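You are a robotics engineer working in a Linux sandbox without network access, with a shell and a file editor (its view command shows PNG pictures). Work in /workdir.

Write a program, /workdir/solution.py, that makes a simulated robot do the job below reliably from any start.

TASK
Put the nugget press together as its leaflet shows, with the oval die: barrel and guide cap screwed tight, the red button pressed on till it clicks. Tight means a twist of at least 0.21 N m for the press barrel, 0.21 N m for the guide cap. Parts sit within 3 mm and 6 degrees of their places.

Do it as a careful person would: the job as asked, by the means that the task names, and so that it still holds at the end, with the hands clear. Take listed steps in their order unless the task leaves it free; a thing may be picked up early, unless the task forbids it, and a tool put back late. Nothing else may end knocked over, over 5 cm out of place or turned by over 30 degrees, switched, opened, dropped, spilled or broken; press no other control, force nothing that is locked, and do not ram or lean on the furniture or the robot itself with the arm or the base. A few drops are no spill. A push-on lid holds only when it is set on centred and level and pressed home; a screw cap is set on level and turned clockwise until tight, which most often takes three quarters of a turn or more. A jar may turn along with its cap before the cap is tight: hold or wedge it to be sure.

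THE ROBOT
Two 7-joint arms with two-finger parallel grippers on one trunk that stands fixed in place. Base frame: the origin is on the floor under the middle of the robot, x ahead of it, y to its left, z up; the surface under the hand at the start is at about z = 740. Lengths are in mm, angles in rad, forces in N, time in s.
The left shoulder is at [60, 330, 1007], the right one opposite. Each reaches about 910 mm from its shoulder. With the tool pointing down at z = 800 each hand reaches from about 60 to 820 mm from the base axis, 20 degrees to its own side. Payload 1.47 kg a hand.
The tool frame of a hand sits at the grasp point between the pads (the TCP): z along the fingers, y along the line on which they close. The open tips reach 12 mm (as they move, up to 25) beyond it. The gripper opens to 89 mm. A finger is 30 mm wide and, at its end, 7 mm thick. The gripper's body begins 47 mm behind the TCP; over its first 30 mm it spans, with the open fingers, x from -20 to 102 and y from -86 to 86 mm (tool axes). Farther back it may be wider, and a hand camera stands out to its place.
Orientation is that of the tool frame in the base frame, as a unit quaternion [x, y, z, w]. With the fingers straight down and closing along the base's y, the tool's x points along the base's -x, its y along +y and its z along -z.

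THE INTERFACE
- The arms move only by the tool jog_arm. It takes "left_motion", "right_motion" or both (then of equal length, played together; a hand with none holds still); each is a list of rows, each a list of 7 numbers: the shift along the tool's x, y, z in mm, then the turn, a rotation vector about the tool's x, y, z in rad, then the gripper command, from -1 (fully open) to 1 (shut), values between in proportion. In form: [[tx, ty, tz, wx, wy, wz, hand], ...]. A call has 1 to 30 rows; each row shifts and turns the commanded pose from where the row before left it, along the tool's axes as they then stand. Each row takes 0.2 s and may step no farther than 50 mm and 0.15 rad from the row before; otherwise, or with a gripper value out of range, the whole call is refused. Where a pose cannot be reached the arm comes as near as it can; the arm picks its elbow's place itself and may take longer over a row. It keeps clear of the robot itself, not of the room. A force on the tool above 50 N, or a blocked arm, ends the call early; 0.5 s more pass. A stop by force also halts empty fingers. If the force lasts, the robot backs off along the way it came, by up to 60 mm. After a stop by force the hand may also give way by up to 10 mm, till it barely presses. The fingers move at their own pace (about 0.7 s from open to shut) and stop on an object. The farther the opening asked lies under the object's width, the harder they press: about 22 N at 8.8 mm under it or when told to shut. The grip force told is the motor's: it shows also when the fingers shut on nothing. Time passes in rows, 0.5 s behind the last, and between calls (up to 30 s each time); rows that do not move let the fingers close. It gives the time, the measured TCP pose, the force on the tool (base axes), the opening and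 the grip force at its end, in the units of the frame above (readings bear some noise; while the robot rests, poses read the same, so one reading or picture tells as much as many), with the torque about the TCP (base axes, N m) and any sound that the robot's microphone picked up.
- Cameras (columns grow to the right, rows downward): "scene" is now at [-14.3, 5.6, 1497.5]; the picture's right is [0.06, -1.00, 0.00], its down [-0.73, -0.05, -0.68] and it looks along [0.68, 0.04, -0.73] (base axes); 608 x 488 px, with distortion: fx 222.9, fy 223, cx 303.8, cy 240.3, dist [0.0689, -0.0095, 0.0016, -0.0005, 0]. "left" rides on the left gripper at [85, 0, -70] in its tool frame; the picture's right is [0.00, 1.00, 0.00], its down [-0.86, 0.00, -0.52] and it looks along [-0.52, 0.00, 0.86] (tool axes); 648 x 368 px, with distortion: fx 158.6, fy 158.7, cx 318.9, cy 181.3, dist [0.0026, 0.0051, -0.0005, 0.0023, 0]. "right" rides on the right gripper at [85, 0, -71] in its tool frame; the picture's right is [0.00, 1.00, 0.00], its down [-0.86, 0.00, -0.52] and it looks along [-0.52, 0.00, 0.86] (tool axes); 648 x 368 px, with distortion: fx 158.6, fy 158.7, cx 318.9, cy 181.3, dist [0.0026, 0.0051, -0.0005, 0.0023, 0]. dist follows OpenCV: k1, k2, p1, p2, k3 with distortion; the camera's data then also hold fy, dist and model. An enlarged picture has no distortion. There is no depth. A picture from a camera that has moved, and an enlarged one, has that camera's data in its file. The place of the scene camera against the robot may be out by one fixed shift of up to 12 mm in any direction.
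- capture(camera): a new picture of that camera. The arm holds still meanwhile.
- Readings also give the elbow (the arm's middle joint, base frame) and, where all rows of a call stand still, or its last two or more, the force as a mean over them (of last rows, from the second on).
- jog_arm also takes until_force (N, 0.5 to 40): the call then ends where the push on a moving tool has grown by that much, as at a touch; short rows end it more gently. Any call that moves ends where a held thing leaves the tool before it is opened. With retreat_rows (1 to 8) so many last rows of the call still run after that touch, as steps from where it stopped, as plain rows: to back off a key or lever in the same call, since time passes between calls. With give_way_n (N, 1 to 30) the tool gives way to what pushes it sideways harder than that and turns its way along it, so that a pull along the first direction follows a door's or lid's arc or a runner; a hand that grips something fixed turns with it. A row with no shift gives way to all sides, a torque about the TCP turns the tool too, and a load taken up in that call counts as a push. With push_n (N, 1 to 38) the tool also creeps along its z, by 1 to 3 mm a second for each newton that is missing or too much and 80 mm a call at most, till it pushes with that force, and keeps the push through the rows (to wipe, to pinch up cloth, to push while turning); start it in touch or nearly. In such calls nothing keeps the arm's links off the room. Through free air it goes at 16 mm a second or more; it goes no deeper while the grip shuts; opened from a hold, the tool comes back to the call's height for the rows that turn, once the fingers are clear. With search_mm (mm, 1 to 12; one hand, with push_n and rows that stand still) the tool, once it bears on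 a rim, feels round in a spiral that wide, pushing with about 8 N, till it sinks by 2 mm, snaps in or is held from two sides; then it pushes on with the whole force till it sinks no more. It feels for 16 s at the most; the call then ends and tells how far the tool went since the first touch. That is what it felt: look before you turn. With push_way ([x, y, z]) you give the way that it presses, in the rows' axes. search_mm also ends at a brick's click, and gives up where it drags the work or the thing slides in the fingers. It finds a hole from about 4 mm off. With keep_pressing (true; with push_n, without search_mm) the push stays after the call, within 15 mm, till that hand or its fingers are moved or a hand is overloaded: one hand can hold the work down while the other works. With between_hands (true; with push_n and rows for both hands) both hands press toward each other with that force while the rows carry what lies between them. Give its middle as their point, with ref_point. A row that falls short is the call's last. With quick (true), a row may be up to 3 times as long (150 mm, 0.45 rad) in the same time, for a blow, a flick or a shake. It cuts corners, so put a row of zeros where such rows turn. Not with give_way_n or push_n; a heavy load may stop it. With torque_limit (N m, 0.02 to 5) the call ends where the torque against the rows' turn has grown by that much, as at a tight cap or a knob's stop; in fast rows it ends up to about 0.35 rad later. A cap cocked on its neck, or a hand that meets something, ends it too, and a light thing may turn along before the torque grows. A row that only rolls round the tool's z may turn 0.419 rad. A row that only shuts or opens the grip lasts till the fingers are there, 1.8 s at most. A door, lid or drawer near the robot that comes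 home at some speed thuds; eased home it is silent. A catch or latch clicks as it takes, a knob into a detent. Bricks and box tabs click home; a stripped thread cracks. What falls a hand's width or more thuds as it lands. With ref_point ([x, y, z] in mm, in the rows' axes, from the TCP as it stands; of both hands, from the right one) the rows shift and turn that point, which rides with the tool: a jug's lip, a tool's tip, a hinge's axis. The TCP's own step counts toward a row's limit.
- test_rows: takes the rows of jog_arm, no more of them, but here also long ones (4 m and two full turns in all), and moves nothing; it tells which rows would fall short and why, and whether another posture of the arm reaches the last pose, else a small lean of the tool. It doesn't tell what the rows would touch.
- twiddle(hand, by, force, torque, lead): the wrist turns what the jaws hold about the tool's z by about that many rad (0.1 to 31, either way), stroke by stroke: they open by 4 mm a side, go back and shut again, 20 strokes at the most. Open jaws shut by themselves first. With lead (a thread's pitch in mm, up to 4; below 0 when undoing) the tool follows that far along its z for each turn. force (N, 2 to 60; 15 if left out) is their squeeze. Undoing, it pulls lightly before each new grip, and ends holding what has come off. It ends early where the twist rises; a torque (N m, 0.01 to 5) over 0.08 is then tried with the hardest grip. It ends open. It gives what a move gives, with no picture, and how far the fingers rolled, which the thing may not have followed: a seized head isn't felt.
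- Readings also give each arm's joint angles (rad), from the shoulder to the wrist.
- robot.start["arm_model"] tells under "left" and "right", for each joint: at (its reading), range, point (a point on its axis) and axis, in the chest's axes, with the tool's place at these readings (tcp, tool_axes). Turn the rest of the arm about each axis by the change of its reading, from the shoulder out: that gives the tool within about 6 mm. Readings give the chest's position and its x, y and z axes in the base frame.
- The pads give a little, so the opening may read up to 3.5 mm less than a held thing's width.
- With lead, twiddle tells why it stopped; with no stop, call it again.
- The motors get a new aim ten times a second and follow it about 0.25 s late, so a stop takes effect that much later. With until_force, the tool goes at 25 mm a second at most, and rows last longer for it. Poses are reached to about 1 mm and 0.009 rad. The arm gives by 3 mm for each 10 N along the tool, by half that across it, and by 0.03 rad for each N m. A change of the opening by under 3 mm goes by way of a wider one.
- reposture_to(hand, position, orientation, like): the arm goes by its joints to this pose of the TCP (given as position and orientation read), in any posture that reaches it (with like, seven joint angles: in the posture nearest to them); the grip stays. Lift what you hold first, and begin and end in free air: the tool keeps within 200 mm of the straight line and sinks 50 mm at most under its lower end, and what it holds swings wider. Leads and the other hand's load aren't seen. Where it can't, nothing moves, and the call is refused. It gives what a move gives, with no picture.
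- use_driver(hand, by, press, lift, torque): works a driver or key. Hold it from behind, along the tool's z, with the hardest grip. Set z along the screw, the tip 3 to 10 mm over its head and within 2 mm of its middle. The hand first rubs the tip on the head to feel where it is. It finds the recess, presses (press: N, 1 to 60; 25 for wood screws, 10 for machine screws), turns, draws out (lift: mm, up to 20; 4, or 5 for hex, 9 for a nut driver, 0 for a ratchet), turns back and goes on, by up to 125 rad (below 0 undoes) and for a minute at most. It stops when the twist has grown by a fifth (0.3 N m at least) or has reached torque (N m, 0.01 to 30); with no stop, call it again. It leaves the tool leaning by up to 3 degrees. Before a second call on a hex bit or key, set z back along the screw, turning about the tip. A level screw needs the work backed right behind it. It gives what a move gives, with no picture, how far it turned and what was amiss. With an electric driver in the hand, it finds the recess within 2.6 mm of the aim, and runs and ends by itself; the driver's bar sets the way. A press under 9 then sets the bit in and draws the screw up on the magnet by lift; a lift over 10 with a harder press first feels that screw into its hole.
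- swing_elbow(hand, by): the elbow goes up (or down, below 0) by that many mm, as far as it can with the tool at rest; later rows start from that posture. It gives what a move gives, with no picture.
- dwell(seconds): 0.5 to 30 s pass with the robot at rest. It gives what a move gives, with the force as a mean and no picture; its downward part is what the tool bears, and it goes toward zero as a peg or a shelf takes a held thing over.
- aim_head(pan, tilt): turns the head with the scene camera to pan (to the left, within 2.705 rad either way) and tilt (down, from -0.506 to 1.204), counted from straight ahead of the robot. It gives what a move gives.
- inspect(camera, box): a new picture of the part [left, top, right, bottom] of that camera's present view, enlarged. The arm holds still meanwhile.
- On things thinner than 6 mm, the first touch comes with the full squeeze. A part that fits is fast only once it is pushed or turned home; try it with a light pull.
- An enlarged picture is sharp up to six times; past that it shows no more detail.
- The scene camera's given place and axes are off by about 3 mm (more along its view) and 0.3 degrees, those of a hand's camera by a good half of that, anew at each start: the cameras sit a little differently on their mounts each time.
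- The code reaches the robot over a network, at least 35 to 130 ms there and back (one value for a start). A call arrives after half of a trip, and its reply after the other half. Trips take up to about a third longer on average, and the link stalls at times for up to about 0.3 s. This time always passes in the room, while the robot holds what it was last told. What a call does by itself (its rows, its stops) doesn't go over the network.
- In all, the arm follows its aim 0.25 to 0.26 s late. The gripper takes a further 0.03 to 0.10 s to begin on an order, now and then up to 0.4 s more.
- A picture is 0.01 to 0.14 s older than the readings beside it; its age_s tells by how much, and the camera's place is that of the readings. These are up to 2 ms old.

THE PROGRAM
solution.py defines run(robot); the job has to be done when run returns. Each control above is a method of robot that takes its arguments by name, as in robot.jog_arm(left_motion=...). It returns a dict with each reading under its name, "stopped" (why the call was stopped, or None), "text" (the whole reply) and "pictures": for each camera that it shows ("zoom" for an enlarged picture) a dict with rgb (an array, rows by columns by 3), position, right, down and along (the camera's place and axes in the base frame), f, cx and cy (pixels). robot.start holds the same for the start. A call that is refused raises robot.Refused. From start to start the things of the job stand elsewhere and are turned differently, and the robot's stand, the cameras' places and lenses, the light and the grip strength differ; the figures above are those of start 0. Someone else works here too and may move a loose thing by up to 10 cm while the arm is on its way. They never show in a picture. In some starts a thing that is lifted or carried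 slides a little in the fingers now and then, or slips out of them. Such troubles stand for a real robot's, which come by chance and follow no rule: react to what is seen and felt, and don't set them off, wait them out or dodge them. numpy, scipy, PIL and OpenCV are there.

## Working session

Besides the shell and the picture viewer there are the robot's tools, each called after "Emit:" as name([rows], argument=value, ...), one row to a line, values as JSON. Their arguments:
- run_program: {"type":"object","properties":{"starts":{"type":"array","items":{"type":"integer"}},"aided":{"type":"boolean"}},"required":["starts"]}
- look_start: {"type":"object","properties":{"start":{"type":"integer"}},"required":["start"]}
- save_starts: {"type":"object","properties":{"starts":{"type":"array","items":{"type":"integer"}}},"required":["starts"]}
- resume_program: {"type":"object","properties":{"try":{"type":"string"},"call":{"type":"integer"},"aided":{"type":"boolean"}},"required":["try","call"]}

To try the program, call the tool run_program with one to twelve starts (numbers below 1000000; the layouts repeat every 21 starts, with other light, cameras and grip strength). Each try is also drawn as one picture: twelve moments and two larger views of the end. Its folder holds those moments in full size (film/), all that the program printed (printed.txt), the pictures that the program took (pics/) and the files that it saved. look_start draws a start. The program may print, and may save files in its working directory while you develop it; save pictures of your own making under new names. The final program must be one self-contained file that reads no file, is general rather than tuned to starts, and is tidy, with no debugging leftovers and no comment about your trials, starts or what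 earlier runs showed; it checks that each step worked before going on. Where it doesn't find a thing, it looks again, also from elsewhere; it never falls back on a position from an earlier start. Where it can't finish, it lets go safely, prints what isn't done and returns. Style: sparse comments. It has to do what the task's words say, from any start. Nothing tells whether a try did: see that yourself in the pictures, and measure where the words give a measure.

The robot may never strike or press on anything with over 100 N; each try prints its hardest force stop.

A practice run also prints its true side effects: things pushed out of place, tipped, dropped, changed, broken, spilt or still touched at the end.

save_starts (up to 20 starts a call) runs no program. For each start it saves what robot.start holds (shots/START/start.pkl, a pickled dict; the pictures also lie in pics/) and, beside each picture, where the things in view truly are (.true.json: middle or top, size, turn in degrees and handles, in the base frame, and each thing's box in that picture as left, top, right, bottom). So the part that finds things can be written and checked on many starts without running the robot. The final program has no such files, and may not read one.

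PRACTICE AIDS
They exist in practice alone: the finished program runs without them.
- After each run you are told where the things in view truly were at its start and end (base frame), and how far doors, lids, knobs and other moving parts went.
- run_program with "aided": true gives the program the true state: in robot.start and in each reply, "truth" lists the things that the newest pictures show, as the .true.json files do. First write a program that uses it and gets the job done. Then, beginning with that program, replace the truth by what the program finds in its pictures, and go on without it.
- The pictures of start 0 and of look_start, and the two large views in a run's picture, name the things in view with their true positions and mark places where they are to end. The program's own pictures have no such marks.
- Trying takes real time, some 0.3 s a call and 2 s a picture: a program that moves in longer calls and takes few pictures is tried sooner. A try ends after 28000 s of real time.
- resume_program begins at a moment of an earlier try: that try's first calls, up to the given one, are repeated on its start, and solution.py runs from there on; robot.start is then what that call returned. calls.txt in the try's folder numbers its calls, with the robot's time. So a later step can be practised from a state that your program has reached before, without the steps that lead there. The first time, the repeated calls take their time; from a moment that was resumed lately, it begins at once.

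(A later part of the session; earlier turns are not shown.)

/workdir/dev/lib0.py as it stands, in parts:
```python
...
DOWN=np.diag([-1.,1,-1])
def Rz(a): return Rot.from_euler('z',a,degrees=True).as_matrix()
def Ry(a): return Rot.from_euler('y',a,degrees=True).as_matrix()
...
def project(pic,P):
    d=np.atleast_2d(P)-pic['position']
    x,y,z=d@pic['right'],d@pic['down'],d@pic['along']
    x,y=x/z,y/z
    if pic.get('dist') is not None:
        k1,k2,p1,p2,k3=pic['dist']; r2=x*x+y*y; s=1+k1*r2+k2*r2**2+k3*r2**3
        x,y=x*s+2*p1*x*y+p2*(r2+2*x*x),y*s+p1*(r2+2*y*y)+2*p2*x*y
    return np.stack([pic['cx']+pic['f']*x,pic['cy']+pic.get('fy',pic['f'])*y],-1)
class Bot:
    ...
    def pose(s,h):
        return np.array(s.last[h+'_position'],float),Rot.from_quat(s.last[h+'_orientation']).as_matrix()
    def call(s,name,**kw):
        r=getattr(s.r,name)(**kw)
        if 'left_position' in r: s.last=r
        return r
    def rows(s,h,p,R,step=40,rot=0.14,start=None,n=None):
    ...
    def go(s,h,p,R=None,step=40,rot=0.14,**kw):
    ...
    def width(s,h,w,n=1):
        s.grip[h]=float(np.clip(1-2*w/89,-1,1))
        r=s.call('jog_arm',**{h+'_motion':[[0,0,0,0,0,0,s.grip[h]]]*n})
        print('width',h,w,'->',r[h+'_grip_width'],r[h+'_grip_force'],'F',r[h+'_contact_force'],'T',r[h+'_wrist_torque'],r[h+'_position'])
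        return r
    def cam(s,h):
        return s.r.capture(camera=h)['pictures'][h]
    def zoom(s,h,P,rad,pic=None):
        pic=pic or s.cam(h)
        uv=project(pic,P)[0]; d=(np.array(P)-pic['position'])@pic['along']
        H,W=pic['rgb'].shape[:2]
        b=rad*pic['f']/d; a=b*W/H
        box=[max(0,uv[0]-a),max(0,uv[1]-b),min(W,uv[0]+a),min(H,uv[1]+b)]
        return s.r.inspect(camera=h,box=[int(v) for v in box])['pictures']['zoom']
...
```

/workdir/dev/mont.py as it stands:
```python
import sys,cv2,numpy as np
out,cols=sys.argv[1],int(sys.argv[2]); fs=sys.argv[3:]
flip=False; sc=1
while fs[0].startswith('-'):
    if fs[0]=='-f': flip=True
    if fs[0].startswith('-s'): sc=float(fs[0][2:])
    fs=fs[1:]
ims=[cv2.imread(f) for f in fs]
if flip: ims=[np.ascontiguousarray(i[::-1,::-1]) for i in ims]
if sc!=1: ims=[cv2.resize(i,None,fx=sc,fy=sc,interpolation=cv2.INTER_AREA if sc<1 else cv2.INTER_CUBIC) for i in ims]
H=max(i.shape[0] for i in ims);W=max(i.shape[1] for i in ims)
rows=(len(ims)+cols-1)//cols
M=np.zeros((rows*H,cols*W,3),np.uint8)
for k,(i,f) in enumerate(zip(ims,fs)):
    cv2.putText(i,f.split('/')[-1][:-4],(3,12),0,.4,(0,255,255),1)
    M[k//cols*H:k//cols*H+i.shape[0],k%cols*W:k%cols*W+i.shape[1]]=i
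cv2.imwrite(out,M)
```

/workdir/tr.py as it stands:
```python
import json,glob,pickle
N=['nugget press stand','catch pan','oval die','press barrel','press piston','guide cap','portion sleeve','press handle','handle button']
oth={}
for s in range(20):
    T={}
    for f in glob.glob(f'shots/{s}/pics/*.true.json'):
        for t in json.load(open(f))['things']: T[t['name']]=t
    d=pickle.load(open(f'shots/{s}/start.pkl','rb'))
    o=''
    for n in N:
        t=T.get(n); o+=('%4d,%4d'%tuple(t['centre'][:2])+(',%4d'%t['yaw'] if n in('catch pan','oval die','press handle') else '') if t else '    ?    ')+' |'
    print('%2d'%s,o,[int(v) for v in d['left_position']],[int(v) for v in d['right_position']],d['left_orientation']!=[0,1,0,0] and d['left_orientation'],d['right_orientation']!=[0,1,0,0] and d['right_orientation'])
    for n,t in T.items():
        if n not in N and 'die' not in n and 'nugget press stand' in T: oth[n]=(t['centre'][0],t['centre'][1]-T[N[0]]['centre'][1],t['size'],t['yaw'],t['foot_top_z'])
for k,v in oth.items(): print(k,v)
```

View /tmp/m.png

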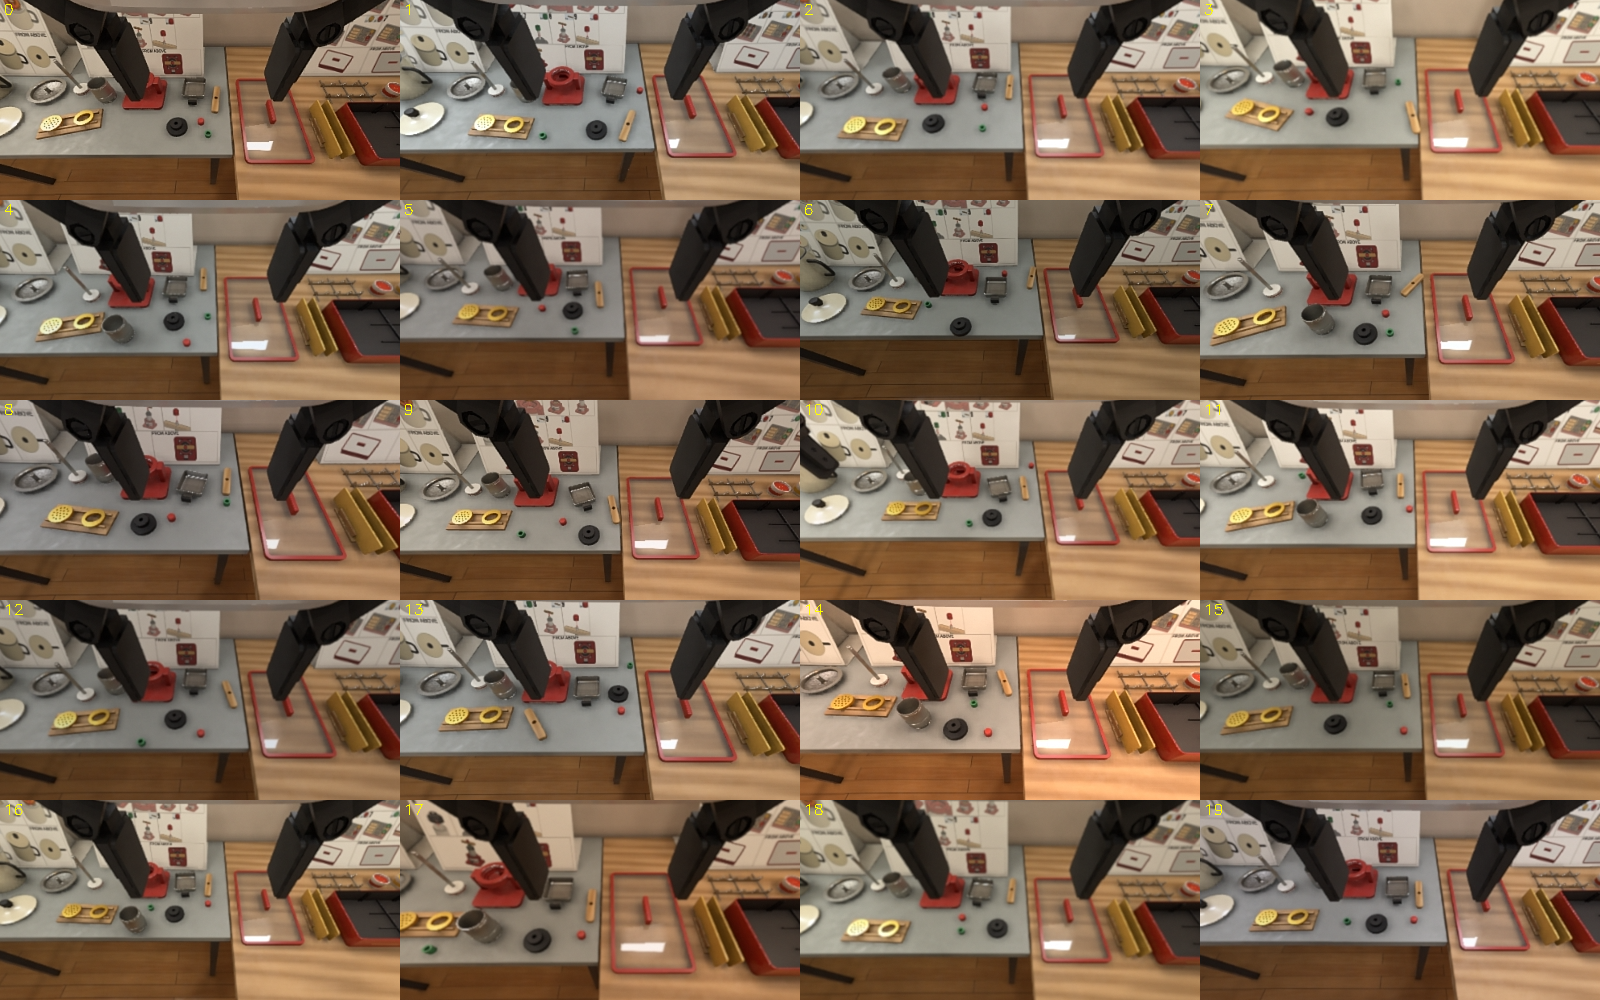

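```bash
cd /workdir; cat > dev/util.py <<'E'
import sys,json,cv2,numpy as np,glob
sys.path.insert(0,'/workdir/dev')
from lib0 import project,Rz,Ry,Rx,Rot
np.set_printoptions(precision=2,suppress=True,linewidth=160)
def load(f):
    f=f.replace('.png','')
    p={k:(np.array(v,float) if isinstance(v,list) else v) for k,v in json.load(open(f+'.json')).items()}
    p['rgb']=cv2.imread(f+'.png')[:,:,::-1].copy(); p['name']=f
    return p
def L(run,n): return load(glob.glob(f'/workdir/runs/{run:03d}_*/pics/{n:03d}_*.png')[0])
def ray(p,u,v,flip=True):
    H,W=p['rgb'].shape[:2]
    if flip: u,v=W-1-u%W,H-1-v%H
    d=p['along']+p['right']*(u-p['cx'])/p['f']+p['down']*(v-p['cy'])/p.get('fy',p['f'])
    return d/np.linalg.norm(d)
def bp(p,u,v,val,ax=2,flip=True):
    d=ray(p,u,v,flip); return p['position']+d*(val-p['position'][ax])/d[ax]
def tri(*a,flip=True):
    A=0;b=0
    for p,u,v in a:
        d=ray(p,u,v,flip); M=np.eye(3)-np.outer(d,d); A=A+M; b=b+M@p['position']
    return np.linalg.solve(A,b)
def circ(c,r,z,n=90):
    a=np.linspace(0,2*np.pi,n); return np.stack([c[0]+r*np.cos(a),c[1]+r*np.sin(a),0*a+z],1)
def draw(p,curves,s=2,flip=True,gain=1.0,dots=False):
    im=cv2.resize(np.clip(p['rgb'][:,:,::-1]*gain,0,255).astype(np.uint8),None,fx=s,fy=s,interpolation=cv2.INTER_CUBIC)
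    for c in curves:
        uv=(project(p,c)+.5)*s-.5
        if dots:
            for q in uv: cv2.circle(im,(int(round(q[0])),int(round(q[1]))),1,(255,255,0),-1)
        else: cv2.polylines(im,[np.round(uv*16).astype(np.int32)],False,(255,255,0),1,cv2.LINE_AA,4)
    return np.ascontiguousarray(im[::-1,::-1]) if flip else im
def grid(ims,cols,f='/tmp/m.png'):
    H=max(i.shape[0] for i in ims);W=max(i.shape[1] for i in ims)
    M=np.zeros(((len(ims)+cols-1)//cols*H,cols*W,3),np.uint8)
    for k,i in enumerate(ims): M[k//cols*H:k//cols*H+i.shape[0],k%cols*W:k%cols*W+i.shape[1]]=i
    cv2.imwrite(f,M)
E
cat > /tmp/a.py <<'E'
import sys; sys.path.insert(0,'/workdir/dev')
from util import *
a,b,c=L(4,13),L(4,16),L(4,20)
print(a['f'],a['position'])
def sh(n,*v): print(n,*v)
sh('ring top outer near/far',bp(b,308,293,804),bp(b,308,40,804),bp(b,308,50,804))
sh('ring bore near/far/l/r',bp(b,308,249,804),bp(b,308,64,804),bp(b,190,152,804),bp(b,430,152,804))
sh('ring side',bp(b,141,180,802),bp(b,479,180,802))
sh('post front top L',tri((a,1420,500),(b,82,203)),'R',tri((a,1795,500),(b,536,202)))
sh('post front bot L out',tri((a,1420,658),(b,105,320)),'in',tri((a,1471,658),(b,152,320)))
sh('post front bot R out',tri((a,1795,657),(b,516,320)),'in',tri((a,1745,657),(b,467,320)))
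sh('post back top',bp(b,110,106,801),bp(b,512,106,801))
sh('ring bottom front', bp(a,1608,583,713-39,0), bp(a,1608,522,713-39,0))
sh('base',bp(c,812,355,752),bp(c,1117,355,752),bp(c,880,111,752))
d=L(4,26)
sh('die',bp(d,191,565,761),bp(d,430,565,761),bp(d,310,435,761),bp(d,310,693,761))
sh('oval',bp(d,378,498,761),bp(d,240,620,761),bp(d,272,510,761),bp(d,348,608,761))
e=L(4,46)
sh('pan rim',[bp(e,*q,760) for q in [(245,46),(420,52),(203,235),(412,245),(310,257),(330,48)]])
sh('tab',[bp(e,*q,763) for q in [(256,303),(338,306),(253,324),(335,327)]])
f=L(4,66)
sh('tab tri',tri((e,253,324),(f,166,936)),tri((e,335,327),(f,287,938)))
sh('tab bottom',bp(f,166,1007,667,0),bp(f,287,1009,667,0))
sh('rim tri',tri((e,310,257),(f,248,899)),tri((e,330,48),(f,283,808)))
g=L(4,49)
sh('handle hole',[bp(g,*q,754) for q in [(950,184),(983,184),(966,169),(966,200)]])
g=L(4,53)
sh('cap hole',[bp(g,*q,766) for q in [(1581,186),(1633,186),(1607,158),(1607,214)]])
sh('cap knob',[bp(g,*q,766) for q in [(1532,188),(1682,188),(1607,108),(1607,269)]])
g=L(4,56)
sh('sleeve',[bp(g,*q,754) for q in [(322,665),(414,665),(335,665),(400,665),(340,665),(394,665)]])
g=L(4,39)
sh('rod',[bp(g,*q,735,0) for q in [(912,950),(982,950),(947,852),(912,862),(912,885),(912,900)]])
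g=L(4,41)
sh('piston',[bp(g,*q,735,0) for q in [(1420,915),(1768,915),(1420,1015)]])
g=L(4,34)
sh('barrel',[bp(g,*q,704,0) for q in [(1492,445),(1719,445),(1492,520),(1719,520),(1484,610),(1726,610),(1486,680)]])
g=L(4,59)
sh('cap',[bp(g,*q,584,0) for q in [(767,565),(1146,565),(767,635),(853,465),(1062,465),(853,540)]])
g=L(4,63)
sh('button',[bp(g,*q,603,0) for q in [(1497,498),(1609,498),(1509,480),(1597,480),(1497,568)]])
E
python3 /tmp/a.py
```

```text
627.5 [524.4  31.8 848.9]
ring top outer near/far [681.66  33.08 804.  ] [760.3   33.89 804.  ] [755.9   33.85 804.  ]
ring bore near/far/l/r [691.68  33.19 804.  ] [749.98  33.79 804.  ] [718.29  62.57 804.  ] [718.36   3.38 804.  ]
ring side [711.52  73.51 802.  ] [711.62  -7.65 802.  ]
post front top L [707.96  87.02 798.29] R [708.52 -21.71 797.98]
post front bot L out [706.94  86.84 753.59] in [706.98  73.29 753.61]
post front bot R out [706.94 -21.54 753.7 ] in [706.97  -7.86 753.71]
post back top [736.74  87.09 801.  ] [736.85 -21.34 801.  ]
ring bottom front [674.    32.13 788.16] [674.    32.12 802.43]
base [661.01  95.27 752.  ] [660.69 -30.43 752.  ] [774.84  81.01 752.  ]
die [605.87 216.63 761.  ] [606.02 165.02 761.  ] [633.35 191.08 761.  ] [581.57 190.83 761.  ]
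oval [619.75 175.93 761.  ] [595.14 205.68 761.  ] [617.16 199.38 761.  ] [597.51 182.83 761.  ]
pan rim [array([ 775.89, -100.27,  760.  ]), array([ 773.28, -169.77,  760.  ]), array([698.86, -94.93, 760.  ]), array([ 695.38, -168.43,  760.  ]), array([ 691.08, -133.16,  760.  ]), array([ 775.04, -134.06,  760.  ])]
tab [array([ 674.8, -117.1,  763. ]), array([ 673.85, -144.47,  763.  ]), array([ 667.99, -116.9 ,  763.  ]), array([ 667.06, -143.95,  763.  ])]
tab tri [ 667.93 -116.45  763.16] [ 667.08 -143.44  763.03]
tab bottom [ 667.   -115.89  747.37] [ 667.   -142.86  746.79]
rim tri [ 690.72 -132.57  761.55] [ 774.82 -134.83  760.24]
handle hole [array([ 689.93, -200.73,  754.  ]), array([ 689.94, -212.23,  754.  ]), array([ 695.25, -206.51,  754.  ]), array([ 684.37, -206.1 ,  754.  ])]
cap hole [array([583.3 , -81.53, 766.  ]), array([583.23, -92.48, 766.  ]), array([588.84, -87.02, 766.  ]), array([577.82, -86.99, 766.  ])]
cap knob [array([582.98, -71.21, 766.  ]), array([ 582.77, -102.8 ,  766.  ]), array([599.15, -87.04, 766.  ]), array([567.5 , -86.97, 766.  ])]
sleeve [array([ 558.94, -170.42,  754.  ]), array([ 558.94, -188.95,  754.  ]), array([ 558.94, -173.04,  754.  ]), array([ 558.94, -186.13,  754.  ]), array([ 558.94, -174.04,  754.  ]), array([ 558.94, -184.92,  754.  ])]
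rod [array([735.  , 260.52, 846.19]), array([735.  , 250.95, 846.18]), array([735.  , 255.71, 859.55]), array([735. , 260.5, 858.2]), array([735.  , 260.51, 855.06]), array([735.  , 260.51, 853.01])]
piston [array([735.  , 279.81, 751.34]), array([735.  , 232.08, 751.32]), array([735.  , 279.81, 737.8 ])]
barrel [array([704.  , 188.4 , 802.06]), array([704.  , 132.91, 801.84]), array([704.  , 188.41, 783.85]), array([704.  , 133.02, 783.63]), array([704.  , 190.36, 762.11]), array([704.  , 131.45, 761.86]), array([704.  , 189.88, 745.25])]
cap [array([584.  , -55.9 , 748.18]), array([ 584.  , -118.12,  748.44]), array([584.  , -55.97, 736.79]), array([584.  , -69.96, 764.57]), array([ 584.  , -104.34,  764.7 ]), array([584.  , -70.02, 752.32])]
button [array([ 603.  , -148.21,  751.44]), array([ 603.  , -168.65,  751.54]), array([ 603.  , -150.39,  754.72]), array([ 603.  , -166.45,  754.79]), array([ 603.  , -148.28,  738.76])]
```

```bash
cd /workdir; cat > dev/t1.py <<'E'
def run(robot):
    b=Bot(robot)
    r=b.go('right',[450,-380,1050],DOWN)
    v=np.array([.74,0,-.67]); v/=np.linalg.norm(v); z=np.array([0,-1.,0])
    R=np.stack([v,np.cross(z,v),z],1)
    P=np.array([480,0,1050.])
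    R2=R@Rz(90)
    print(robot.test_rows(left_motion=b.rows('left',P,R2))['text'])
    b.go('left',P,R2)
    pic=b.cam('scene')
    b.zoom('scene',P+[0,110,0],150,pic)
    b.zoom('scene',P+[0,10,0],45,pic)
    b.width('left',0)
    b.zoom('scene',P+[0,10,0],45,pic)
    b.width('left',89)
    b.go('left',P,R@Rz(180))
    b.zoom('scene',P+[0,110,0],150,pic)
    for w in (89,60,20,10,0):
        b.width('left',w)
        b.zoom('scene',P+[0,25,0],75,pic)
        b.cam('left')
    b.width('left',89)
    b.go('left',[600,150,950],DOWN)
    for i in range(3):
        r=b.call('jog_arm',left_motion=[[0,0,0,0,0,0,-1]]); print(r['left_position'],r['left_orientation'],r['clock'])
    for i in range(8):
        r=b.call('jog_arm',left_motion=[[0,.3,0,0,0,0,-1]]); print(r['left_position'],r['left_orientation'],r['clock'])
    for i in range(8):
        r=b.call('jog_arm',left_motion=[[0,-.3,0,0,0,0,-1]]); print(r['left_position'],r['left_orientation'],r['clock'])
    for i in range(4):
        b.go('left',[650,100,930],Ry(-20)@DOWN)
    print(b.last['text'])
E
cat dev/lib0.py dev/t1.py > solution.py
```

```text
(no output)
```

Emit:
run_program(starts=[0])

```text
start 0: the program ran to its end; ended at 41 s after 51 calls; force stops 0; side effects: none; picture: runs/005_start0/film.png
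truly, at the start (base frame, mm): catch pan middle [722.0, -132.0, 751.0], turned -93.0 degrees; oval die middle [608.0, 189.0, 758.0], turned -57.0 degrees; press piston middle [735.0, 253.0, 801.0], turned -86.0 degrees; portion sleeve middle [559.0, -181.0, 747.0], turned 176.0 degrees; press handle middle [691.0, -207.0, 747.0], turned -6.0 degrees; press barrel middle [704.0, 158.0, 773.0], turned -88.0 degrees; guide cap middle [584.0, -89.0, 753.0], turned 85.0 degrees; handle button middle [603.0, -159.0, 748.0], turned 33.0 degrees; die board middle [598.0, 231.0, 747.0], turned -77.0 degrees; noodle die middle [588.0, 272.0, 758.0], turned -77.0 degrees; nugget press stand middle [713.0, 30.0, 772.0], turned -90.0 degrees; party box cover middle [628.0, -372.0, 757.0], turned 0.0 degrees; enamel pot cover middle [598.0, 440.0, 761.0], turned -90.0 degrees
truly, at the end (base frame, mm): catch pan middle [722.0, -132.0, 751.0], turned -93.0 degrees; oval die middle [608.0, 189.0, 758.0], turned -57.0 degrees; press piston middle [735.0, 253.0, 801.0], turned -86.0 degrees; portion sleeve middle [559.0, -181.0, 747.0], turned 176.0 degrees; press handle middle [691.0, -207.0, 747.0], turned -6.0 degrees; press barrel middle [704.0, 158.0, 773.0], turned -88.0 degrees; guide cap middle [584.0, -89.0, 753.0], turned 85.0 degrees; handle button middle [603.0, -159.0, 748.0], turned 33.0 degrees; die board middle [598.0, 231.0, 747.0], turned -77.0 degrees; noodle die middle [588.0, 272.0, 758.0], turned -77.0 degrees; nugget press stand middle [713.0, 30.0, 772.0], turned -90.0 degrees; nugget press leaflet middle [893.0, 46.0, 873.0], turned -90.0 degrees; gauze strainer middle [726.0, 362.0, 752.0], turned -90.0 degrees; gold divider middle [568.0, -507.0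, 768.0], turned -90.0 degrees; gold divider middle [568.0, -537.0, 768.0], turned -90.0 degrees; party box cover middle [628.0, -372.0, 757.0], turned 0.0 degrees
50.0] [-0.001, 1.0, -0.001, -0.003] 24.4
[600.5, 150.3, 950.0] [-0.001, 1.0, -0.001, -0.003] 25.1
[600.5, 150.3, 949.9] [-0.001, 1.0, -0.001, -0.003] 25.8
[600.5, 150.3, 950.0] [-0.001, 1.0, -0.001, -0.003] 26.6
[600.5, 150.3, 950.0] [-0.001, 1.0, -0.001, -0.003] 27.3
[600.6, 151.5, 950.1] [-0.002, 1.0, -0.001, -0.003] 28.1
[600.6, 151.4, 950.0] [-0.001, 1.0, -0.001, -0.003] 28.8
[600.6, 151.4, 950.1] [-0.001, 1.0, -0.001, -0.003] 29.6
[600.5, 152.4, 950.2] [-0.002, 1.0, -0.001, -0.003] 30.3
[600.5, 152.3, 950.1] [-0.001, 1.0, -0.001, -0.003] 31.1
[600.4, 152.3, 949.0] [-0.001, 1.0, -0.001, -0.003] 31.8
[600.4, 152.3, 949.2] [-0.001, 1.0, -0.001, -0.003] 32.5
[600.4, 152.3, 949.1] [-0.001, 1.0, -0.001, -0.003] 33.3
[600.5, 151.1, 950.3] [-0.001, 1.0, -0.001, -0.003] 34.0
[600.5, 151.1, 950.0] [-0.001, 1.0, -0.001, -0.003] 34.8
[600.5, 151.1, 950.0] [-0.001, 1.0, -0.001, -0.003] 35.5
[600.5, 150.3, 949.7] [-0.001, 1.0, -0.001, -0.003] 36.3
[600.5, 150.4, 949.9] [-0.001, 1.0, -0.001, -0.003] 37.1
[600.5, 150.4, 949.8] [-0.001, 1.0, -0.001, -0.003] 37.9
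go left [650. 100. 930.] -> [605.7 144.5 948. ] rot err 0.321 F [0.4, -0.3, -0.5] T [-0.02, -0.02, -0.03] w 88.9 None
go left [650. 100. 930.] -> [608.4 142.3 948.6] rot err 0.313 F [0.2, -0.4, 0.5] T [0.03, 0.03, -0.01] w 88.9 None
go left [650. 100. 930.] -> [610.4 140.1 948.3] rot err 0.303 F [0.2, 0.4, 0.0] T [0.04, 0.01, 0.01] w 88.9 None
go left [650. 100. 930.] -> [613.4 138.4 948.8] rot err 0.287 F [-0.1, -0.5, 0.2] T [-0.01, 0.0, 0.02] w 88.9 None
clock: 40.8
left_position: [613.4, 138.4, 948.8]
left_orientation: [-0.002, 1.0, 0.001, 0.031]
left_contact_force: [-0.1, -0.5, 0.2]
left_wrist_torque: [-0.01, 0.0, 0.02]
left_grip_width: 88.9
left_grip_force: 0.1
left_joint angles: [0.538, 2.054, -2.948, 1.627, 2.737, 2.616, -3.058]
left_elbow: [306.3, 198.4, 915.0]
left hand out of reach, approached as far as the arm can: row 1 (row 1: joint 2, 7 at its end (1 is at the shoulder); short by 16.0 mm and 0.087 rad)
right_position: [449.9, -379.2, 1050.0]
right_orientation: [0.0, 1.0, 0.0, 0.0]
right_contact_force: [0.3, 0.2, 0.1]
right_wrist_torque: [0.0, -0.01, 0.01]
right_grip_width: 88.8
right_grip_force: 0.0
right_joint angles: [1.23, -0.709, -0.995, 2.065, -0.579, 1.524, -2.742]
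right_elbow: [43.8, -505.9, 1245.0]
left joints allow a turn about the tool's z of: [0.0, -6.283]
chest position: [0.1, -0.0, 1007.0]
chest axes: [[1.0, 0.0, 0.0], [0.0, 1.0, 0.0], [0.0, 0.0, 1.0]]
head pan, tilt: [0.065, 0.819]
```

```bash
cd /workdir; P=runs/005_start0/pics; head -22 runs/005_start0/printed.txt | cut -c1-400;  python3 dev/mont.py /tmp/m1.png 3 $(ls $P/*zoom.png | head -9); python3 dev/mont.py /tmp/m2.png 3 $(ls $P/*left.png | tail -5); ls $P/*.png
```

```text
go right [ 450. -380. 1050.] -> [ 449.7 -378.5 1049.8] rot err 0.003 F [0.8, 0.7, 0.4] T [0.01, 0.0, 0.0] w 88.8 None
every row is in reach
go left [ 480.    0. 1050.] -> [ 479.7    1.1 1049.9] rot err 0.006 F [-0.8, 0.5, 0.4] T [-0.02, 0.0, -0.03] w 89.0 None
width left 0 -> 0.1 17.7 F [0.0, 0.1, -0.1] T [0.03, 0.01, 0.01] [479.4, 0.8, 1050.2]
width left 89 -> 88.3 0.1 F [-0.1, 0.8, 0.0] T [0.01, 0.0, 0.02] [479.4, 0.8, 1050.1]
go left [ 480.    0. 1050.] -> [ 479.3   -1.1 1049.9] rot err 0.006 F [0.4, -0.4, 0.9] T [-0.01, -0.01, 0.0] w 88.3 None
width left 89 -> 88.3 0.1 F [0.7, -0.2, 0.2] T [0.04, -0.01, -0.01] [479.3, -1.1, 1049.9]
width left 60 -> 59.7 0.1 F [-0.9, -0.6, 0.3] T [0.01, -0.03, -0.01] [479.3, -1.1, 1050.0]
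width left 20 -> 19.6 0.0 F [-0.6, -0.4, -0.4] T [0.02, -0.02, 0.02] [479.3, -1.1, 1050.0]
width left 10 -> 9.3 0.0 F [-1.0, 0.2, 0.6] T [-0.02, -0.04, -0.03] [479.3, -1.1, 1050.0]
width left 0 -> 0.0 16.6 F [-1.1, 0.1, 0.8] T [0.0, 0.0, 0.02] [479.3, -1.1, 1050.0]
width left 89 -> 88.9 0.0 F [-0.2, -0.5, -0.7] T [0.0, 0.03, 0.0] [479.3, -1.2, 1049.9]
go left [600. 150. 950.] -> [599.7 150.  949.6] rot err 0.007 F [-0.9, 0.5, 0.3] T [0.05, 0.01, 0.01] w 88.9 None
[600.5, 150.3, 950.0] [-0.001, 1.0, -0.001, -0.003] 24.4
[600.5, 150.3, 950.0] [-0.001, 1.0, -0.001, -0.003] 25.1
[600.5, 150.3, 949.9] [-0.001, 1.0, -0.001, -0.003] 25.8
[600.5, 150.3, 950.0] [-0.001, 1.0, -0.001, -0.003] 26.6
[600.5, 150.3, 950.0] [-0.001, 1.0, -0.001, -0.003] 27.3
[600.6, 151.5, 950.1] [-0.002, 1.0, -0.001, -0.003] 28.1
[600.6, 151.4, 950.0] [-0.001, 1.0, -0.001, -0.003] 28.8
[600.6, 151.4, 950.1] [-0.001, 1.0, -0.001, -0.003] 29.6
[600.5, 152.4, 950.2] [-0.002, 1.0, -0.001, -0.003] 30.3
runs/005_start0/pics/000_left.png
runs/005_start0/pics/000_right.png
runs/005_start0/pics/000_scene.png
runs/005_start0/pics/005_scene.png
runs/005_start0/pics/006_zoom.png
runs/005_start0/pics/007_zoom.png
runs/005_start0/pics/009_zoom.png
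runs/005_start0/pics/013_zoom.png
runs/005_start0/pics/015_zoom.png
runs/005_start0/pics/016_left.png
runs/005_start0/pics/018_zoom.png
runs/005_start0/pics/019_left.png
runs/005_start0/pics/021_zoom.png
runs/005_start0/pics/022_left.png
runs/005_start0/pics/024_zoom.png
runs/005_start0/pics/025_left.png
runs/005_start0/pics/028_zoom.png
runs/005_start0/pics/029_left.png
```

View /tmp/m1.png

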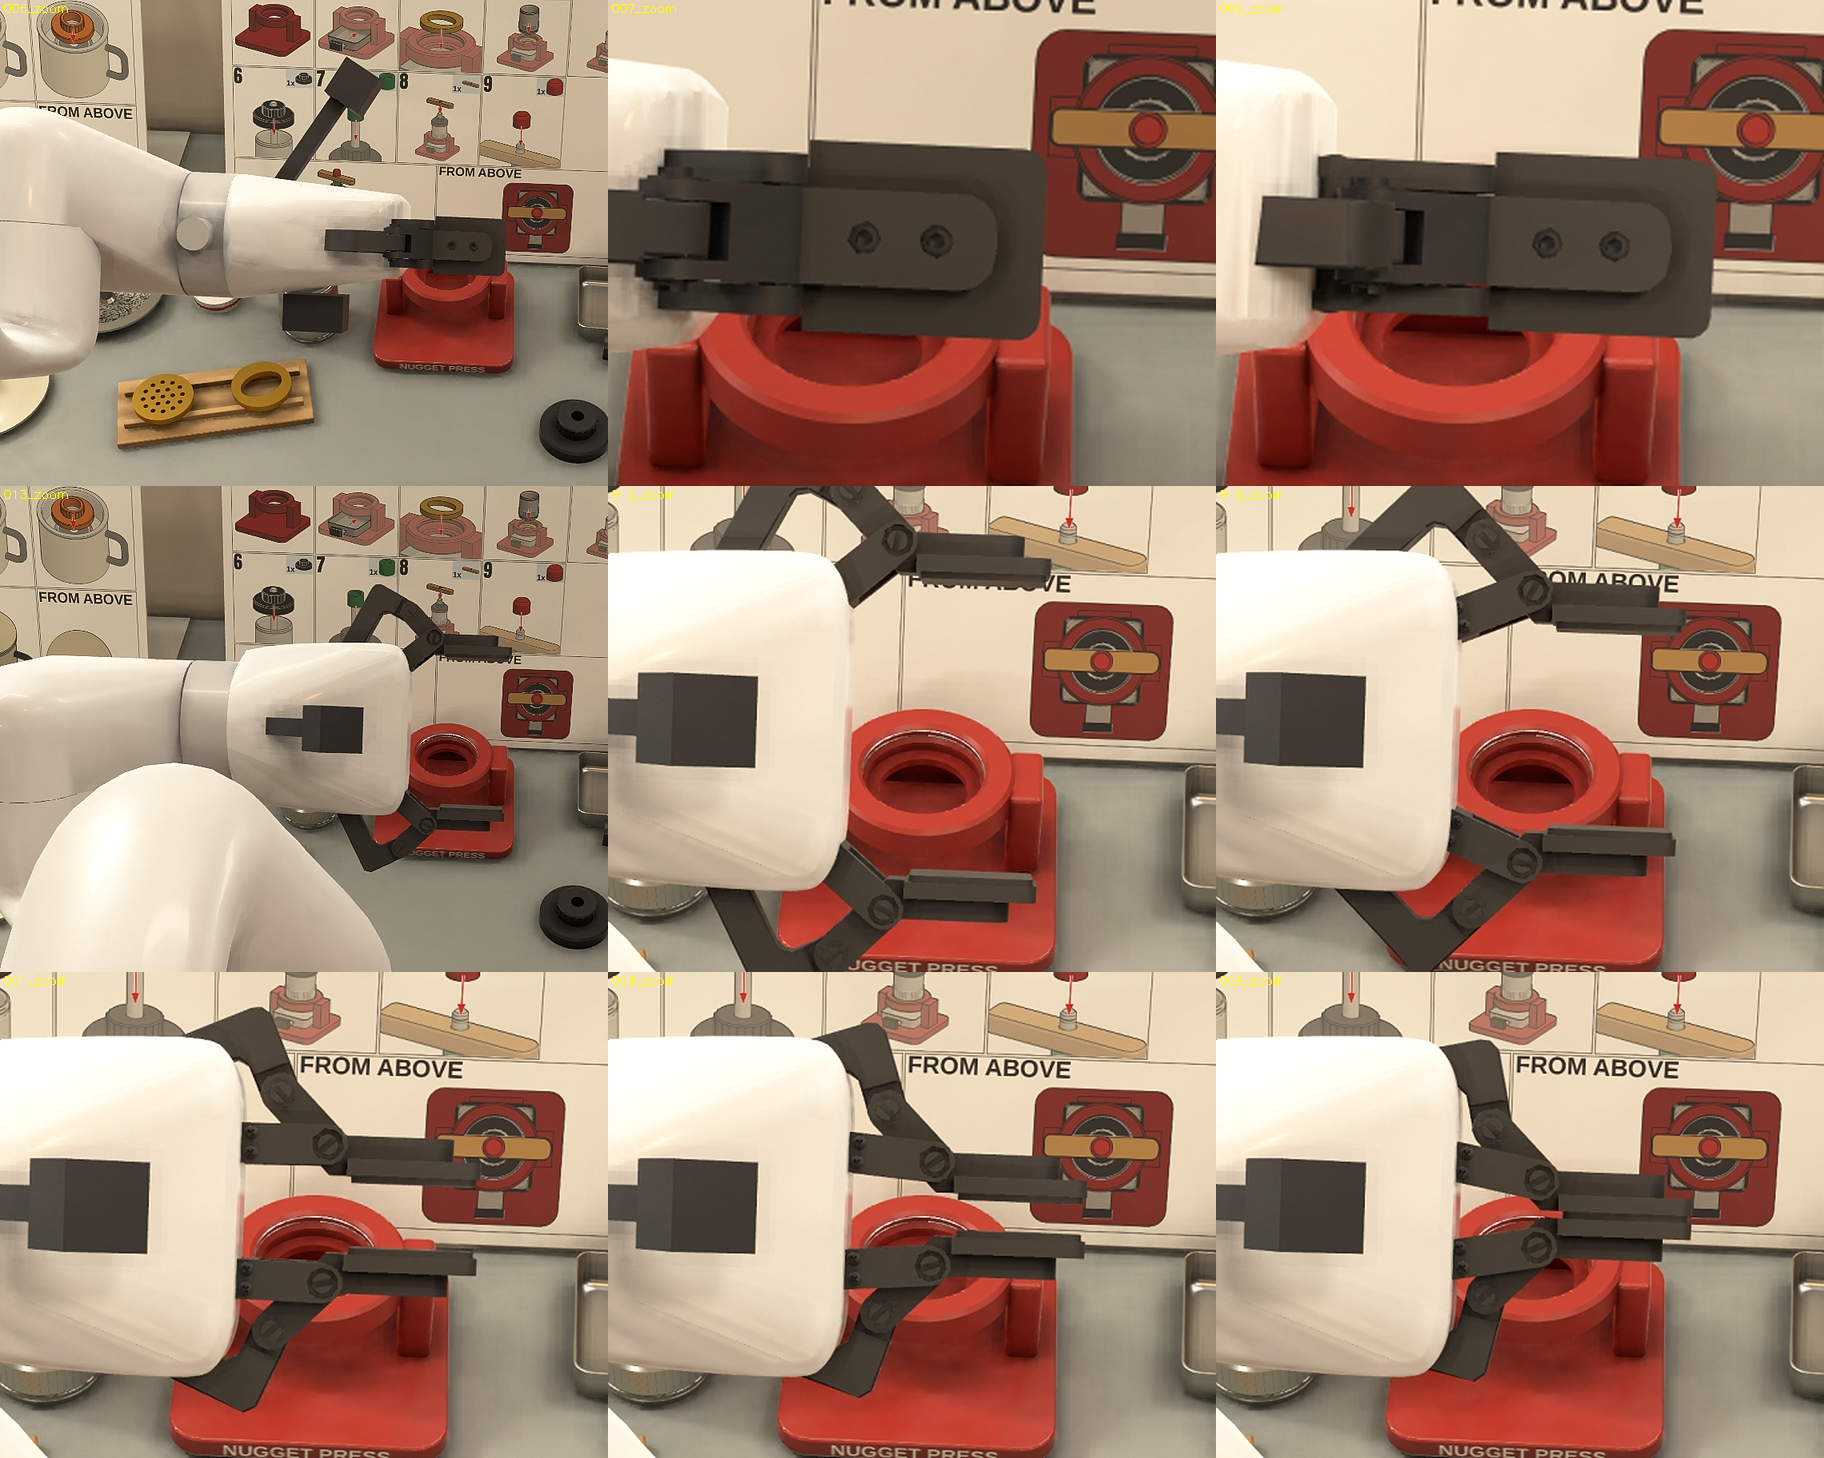

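```bash
cd /workdir
cat > /tmp/k.py <<'E'
import sys,pickle; sys.path.insert(0,'/workdir/dev')
from util import *
d=pickle.load(open('/workdir/shots/0/start.pkl','rb'))
class Arm:
    def __init__(s,m):
        s.at=np.array(m['at']);s.pt=np.array(m['point'])+[0,0,1007];s.ax=np.array(m['axis']);s.ax/=np.linalg.norm(s.ax,axis=1)[:,None]
        s.tcp=np.array(m['tcp'])+[0,0,1007];s.R=np.array(m['tool_axes']).T;s.rng=np.array(m['range'])
    def fk(s,q):
        R=np.eye(3);t=np.zeros(3);P=[];A=[]
        for i in range(7):
            P.append(R@s.pt[i]+t);A.append(R@s.ax[i])
            Q=Rot.from_rotvec(s.ax[i]*(q[i]-s.at[i])).as_matrix()
            t=t+R@(s.pt[i]-Q@s.pt[i]);R=R@Q
        return R@s.tcp+t,R@s.R,np.array(P),np.array(A)
for h in('left','right'):
    a=Arm(d['arm_model'][h]); p,R,P,A=a.fk(np.zeros(7)); print(p,R,P,A,sep='\n')
    print([ (round(q,2),round(np.linalg.norm(np.diff(a.fk([0,0,0,q,0,0,0])[2][[0,4]],axis=0)),1)) for q in np.arange(0,1.3,.1)])
a=Arm(d['arm_model']['left'])
print(a.fk([0.522, -0.452, -0.428, 2.196, -0.183, 1.365, -2.971])[0],'vs 420.2, 331.8, 1049.6')
print(a.fk([0.538, 2.054, -2.948, 1.627, 2.737, 2.616, -3.058])[0],'vs 613.4, 138.4, 948.8')
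E
python3 /tmp/k.py
```

```text
[ -41.21  330.04 1889.33]
[[-1. -0. -0.]
 [ 0. -1.  0.]
 [-0.  0.  1.]]
[[  60.    330.   1007.  ]
 [  60.    330.   1007.  ]
 [  60.02  329.99 1299.99]
 [ 112.44  330.02 1299.98]
 [  34.8   330.01 1642.54]
 [  34.8   330.01 1642.54]
 [ -41.19  330.02 1739.53]]
[[ 0.  0. -1.]
 [-0.  1.  0.]
 [ 0.  0. -1.]
 [-0.  1. -0.]
 [ 0. -0. -1.]
 [ 0.  1. -0.]
 [ 0. -0. -1.]]
[(np.float64(0.0), np.float64(636.0)), (np.float64(0.1), np.float64(641.6)), (np.float64(0.2), np.float64(645.7)), (np.float64(0.3), np.float64(648.1)), (np.float64(0.4), np.float64(648.9)), (np.float64(0.5), np.float64(648.1)), (np.float64(0.6), np.float64(645.7)), (np.float64(0.7), np.float64(641.6)), (np.float64(0.8), np.float64(636.0)), (np.float64(0.9), np.float64(628.8)), (np.float64(1.0), np.float64(620.1)), (np.float64(1.1), np.float64(609.8)), (np.float64(1.2), np.float64(598.0))]
[ -40.88 -330.05 1889.28]
[[-1. -0. -0.]
 [ 0. -1. -0.]
 [-0. -0.  1.]]
[[  60.   -330.   1007.  ]
 [  60.   -330.   1007.  ]
 [  60.04 -330.02 1300.01]
 [ 112.51 -330.03 1300.05]
 [  35.06 -330.06 1642.54]
 [  35.06 -330.06 1642.54]
 [ -40.94 -330.02 1739.48]]
[[ 0.  0.  1.]
 [ 0.  1.  0.]
 [-0. -0.  1.]
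 [ 0.  1. -0.]
 [-0.  0.  1.]
 [ 0.  1. -0.]
 [-0. -0.  1.]]
[(np.float64(0.0), np.float64(636.0)), (np.float64(0.1), np.float64(641.6)), (np.float64(0.2), np.float64(645.6)), (np.float64(0.3), np.float64(648.1)), (np.float64(0.4), np.float64(648.9)), (np.float64(0.5), np.float64(648.0)), (np.float64(0.6), np.float64(645.6)), (np.float64(0.7), np.float64(641.6)), (np.float64(0.8), np.float64(636.0)), (np.float64(0.9), np.float64(628.8)), (np.float64(1.0), np.float64(620.0)), (np.float64(1.1), np.float64(609.8)), (np.float64(1.2), np.float64(598.0))]
[ 420.16  332.   1049.32] vs 420.2, 331.8, 1049.6
[613.07 137.48 948.59] vs 613.4, 138.4, 948.8
```

```bash
cd /workdir; cat >> dev/lib0.py <<'E'
def tool(az,lean): return Rz(az)@Ry(-lean)@np.diag([1.,-1,-1])
SH={'left':np.array([60,330,1007.]),'right':np.array([60,-330,1007.])}
def stretch(h,p,R):
    z=R[:,2]; d=SH[h]-(np.array(p)-246.8*z); a=d@z
    return np.hypot(a,np.linalg.norm(d-a*z)-76)
E
cat > /tmp/k2.py <<'E'
import sys; sys.path.insert(0,'/workdir/dev')
from lib0 import *
for y in (-70,30,130):
  for h in ('left','right'):
    for z in (850,930):
      o=''
      for lean in (15,20,25,30,35,40,45,50):
        ok=[az for az in range(-130,131,2) if stretch(h,[720,y,z],tool(az,lean))<630]
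        o+=' %d:%s'%(lean,('[%4d,%4d]'%(ok[0],ok[-1])) if ok else '     -     ')
      print('%4d'%y,h[0],z,o)
E
python3 /tmp/k2.py
```

```text
 -70 l 850  15:     -      20:[ -62,  -2] 25:[ -74,  12] 30:[ -82,  20] 35:[ -86,  24] 40:[ -90,  26] 45:[ -92,  28] 50:[ -92,  30]
 -70 l 930  15:     -      20:[ -38, -24] 25:[ -66,   4] 30:[ -76,  14] 35:[ -82,  20] 40:[ -86,  24] 45:[ -90,  26] 50:[ -92,  30]
 -70 r 850  15:[ -58, 100] 20:[ -58, 102] 25:[ -60, 102] 30:[ -60, 102] 35:[ -60, 102] 40:[ -60, 102] 45:[ -60, 102] 50:[ -58, 102]
 -70 r 930  15:[ -44,  88] 20:[ -50,  92] 25:[ -52,  96] 30:[ -54,  98] 35:[ -56,  98] 40:[ -56, 100] 45:[ -56, 100] 50:[ -58, 100]
  30 l 850  15:[ -90,  40] 20:[ -94,  46] 25:[ -98,  48] 30:[ -98,  50] 35:[-100,  50] 40:[-100,  52] 45:[-100,  52] 50:[-100,  52]
  30 l 930  15:[ -74,  26] 20:[ -84,  36] 25:[ -90,  42] 30:[ -94,  44] 35:[ -96,  46] 40:[ -96,  48] 45:[ -98,  50] 50:[ -98,  50]
  30 r 850  15:[  -6,  64] 20:[ -22,  78] 25:[ -28,  86] 30:[ -32,  90] 35:[ -36,  92] 40:[ -38,  94] 45:[ -38,  96] 50:[ -40,  96]
  30 r 930  15:     -      20:[ -10,  68] 25:[ -22,  78] 30:[ -28,  84] 35:[ -32,  88] 40:[ -34,  92] 45:[ -36,  94] 50:[ -38,  96]
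 130 l 850  15:[-112,  78] 20:[-110,  76] 25:[-108,  74] 30:[-106,  74] 35:[-106,  72] 40:[-104,  70] 45:[-104,  70] 50:[-102,  68]
 130 l 930  15:[-100,  66] 20:[-100,  66] 25:[-100,  68] 30:[-102,  68] 35:[-102,  68] 40:[-102,  68] 45:[-102,  68] 50:[-100,  68]
 130 r 850  15:     -      20:     -      25:     -      30:[   8,  62] 35:[  -2,  72] 40:[  -8,  78] 45:[ -12,  82] 50:[ -16,  84]
 130 r 930  15:     -      20:     -      25:     -      30:[  16,  52] 35:[   2,  68] 40:[  -6,  76] 45:[ -10,  80] 50:[ -14,  84]
```

```bash
cd /workdir; cat >> dev/lib0.py <<'E'
def tipdepth(w): return np.interp(w,[0,20,40,60,75,89],[25,25,23.5,20,16.5,12])
def corner(w,az,lean):
    # lower pad corner from TCP
    return tool(az,lean)@np.array([-15,0,tipdepth(w)])
def truth(b,cam='scene',names=None):
    r=b.r.capture(camera=cam)
    T={t['name']:t for t in r.get('truth',[])}
    for n in names or []:
        t=T.get(n); print('  T',n,t and (t['centre'],t['yaw'],t['tilt'],t['foot_top_z']))
    return T
def extra(r):
    keep=[l for l in r['text'].split('\n') if not l.startswith(('clock','left_','right_','chest','head','left joints','right joints'))]
    if keep: print('   >>',keep)
def fine(b,h,p,R):
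    b.go(h,p,R); 
    for i in range(2):
        if np.linalg.norm(b.pose(h)[0]-p)<.6: break
        b.go(h,p,R)
def dw(b,h):
    r=b.call('dwell',seconds=1); print('  dwell',r[h+'_position'],r[h+'_contact_force'],r[h+'_wrist_torque'],r[h+'_grip_width'],r[h+'_grip_force']); return r
E
cat > dev/t1.py <<'E'
def run(robot):
    b=Bot(robot)
    b.go('left',[450,300,1000],DOWN)
    b.go('left',[450,300,1000],tool(-100,0))
    b.go('left',[520,250,980],tool(-20,30)); print(b.last['left_joint angles'])
    b.go('right',[450,-300,1000],DOWN)
    b.go('right',[450,-300,1000],tool(-100,0))
    b.go('right',[520,-200,950],tool(0,30)); print(b.last['right_joint angles'])
    h='right'
    # table probe
    b.width(h,20)
    for lean in (30,45,0):
        fine(b,h,np.array([560,-10,785.]),tool(0,lean))
        r=b.go(h,[560,-10,755],tool(0,lean),step=1,until_force=3); extra(r); dw(b,h)
        b.go(h,[560,-10,800])
    b.go(h,[600,-100,880],tool(0,30))
    az=-3; R=tool(az,30); u=Rz(az)@[1,0,0]
    tab=np.array([722,-132,0])-51.5*u
    c=tab-10*u+[0,0,743.5]; p=c-corner(28,az,30)
    b.width(h,50)
    b.go(h,p+[0,0,50],R); b.cam(h)
    fine(b,h,p,R); b.cam(h)
    b.width(h,0); b.cam(h); dw(b,h)
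    b.go(h,p+[0,0,60],R,step=15); dw(b,h); b.cam(h); truth(b,h,['catch pan'])
    R=tool(0,30); off=(p-[722,-132,740]); off=Rz(3)@off
    b.go(h,np.array([600,-132,800])+off,R,step=20)
    b.go(h,np.array([600,30,800])+off,R,step=20)
    fine(b,h,np.array([605,30,757])+off,R); b.cam(h); truth(b,h,['catch pan'])
    fine(b,h,np.array([660,30,757])+off,R); b.cam(h); truth(b,h,['catch pan'])
    r=b.go(h,np.array([720,30,757])+off,R,step=3,until_force=4); extra(r); dw(b,h); truth(b,h,['catch pan','nugget press stand'])
    r=b.go(h,b.pose(h)[0]+[-1,0,-6],R,step=1,until_force=3); extra(r); dw(b,h)
    b.width(h,50)
    b.go(h,b.pose(h)[0]+[-40,0,60],R)
    truth(b,h,['catch pan','nugget press stand'])
    b.zoom(h,[700,30,770],70)
    print(b.last['right_joint angles'])
    b.go(h,[520,-200,950],tool(0,30))
E
cat dev/lib0.py dev/t1.py > solution.py
```

```text
(no output)
```

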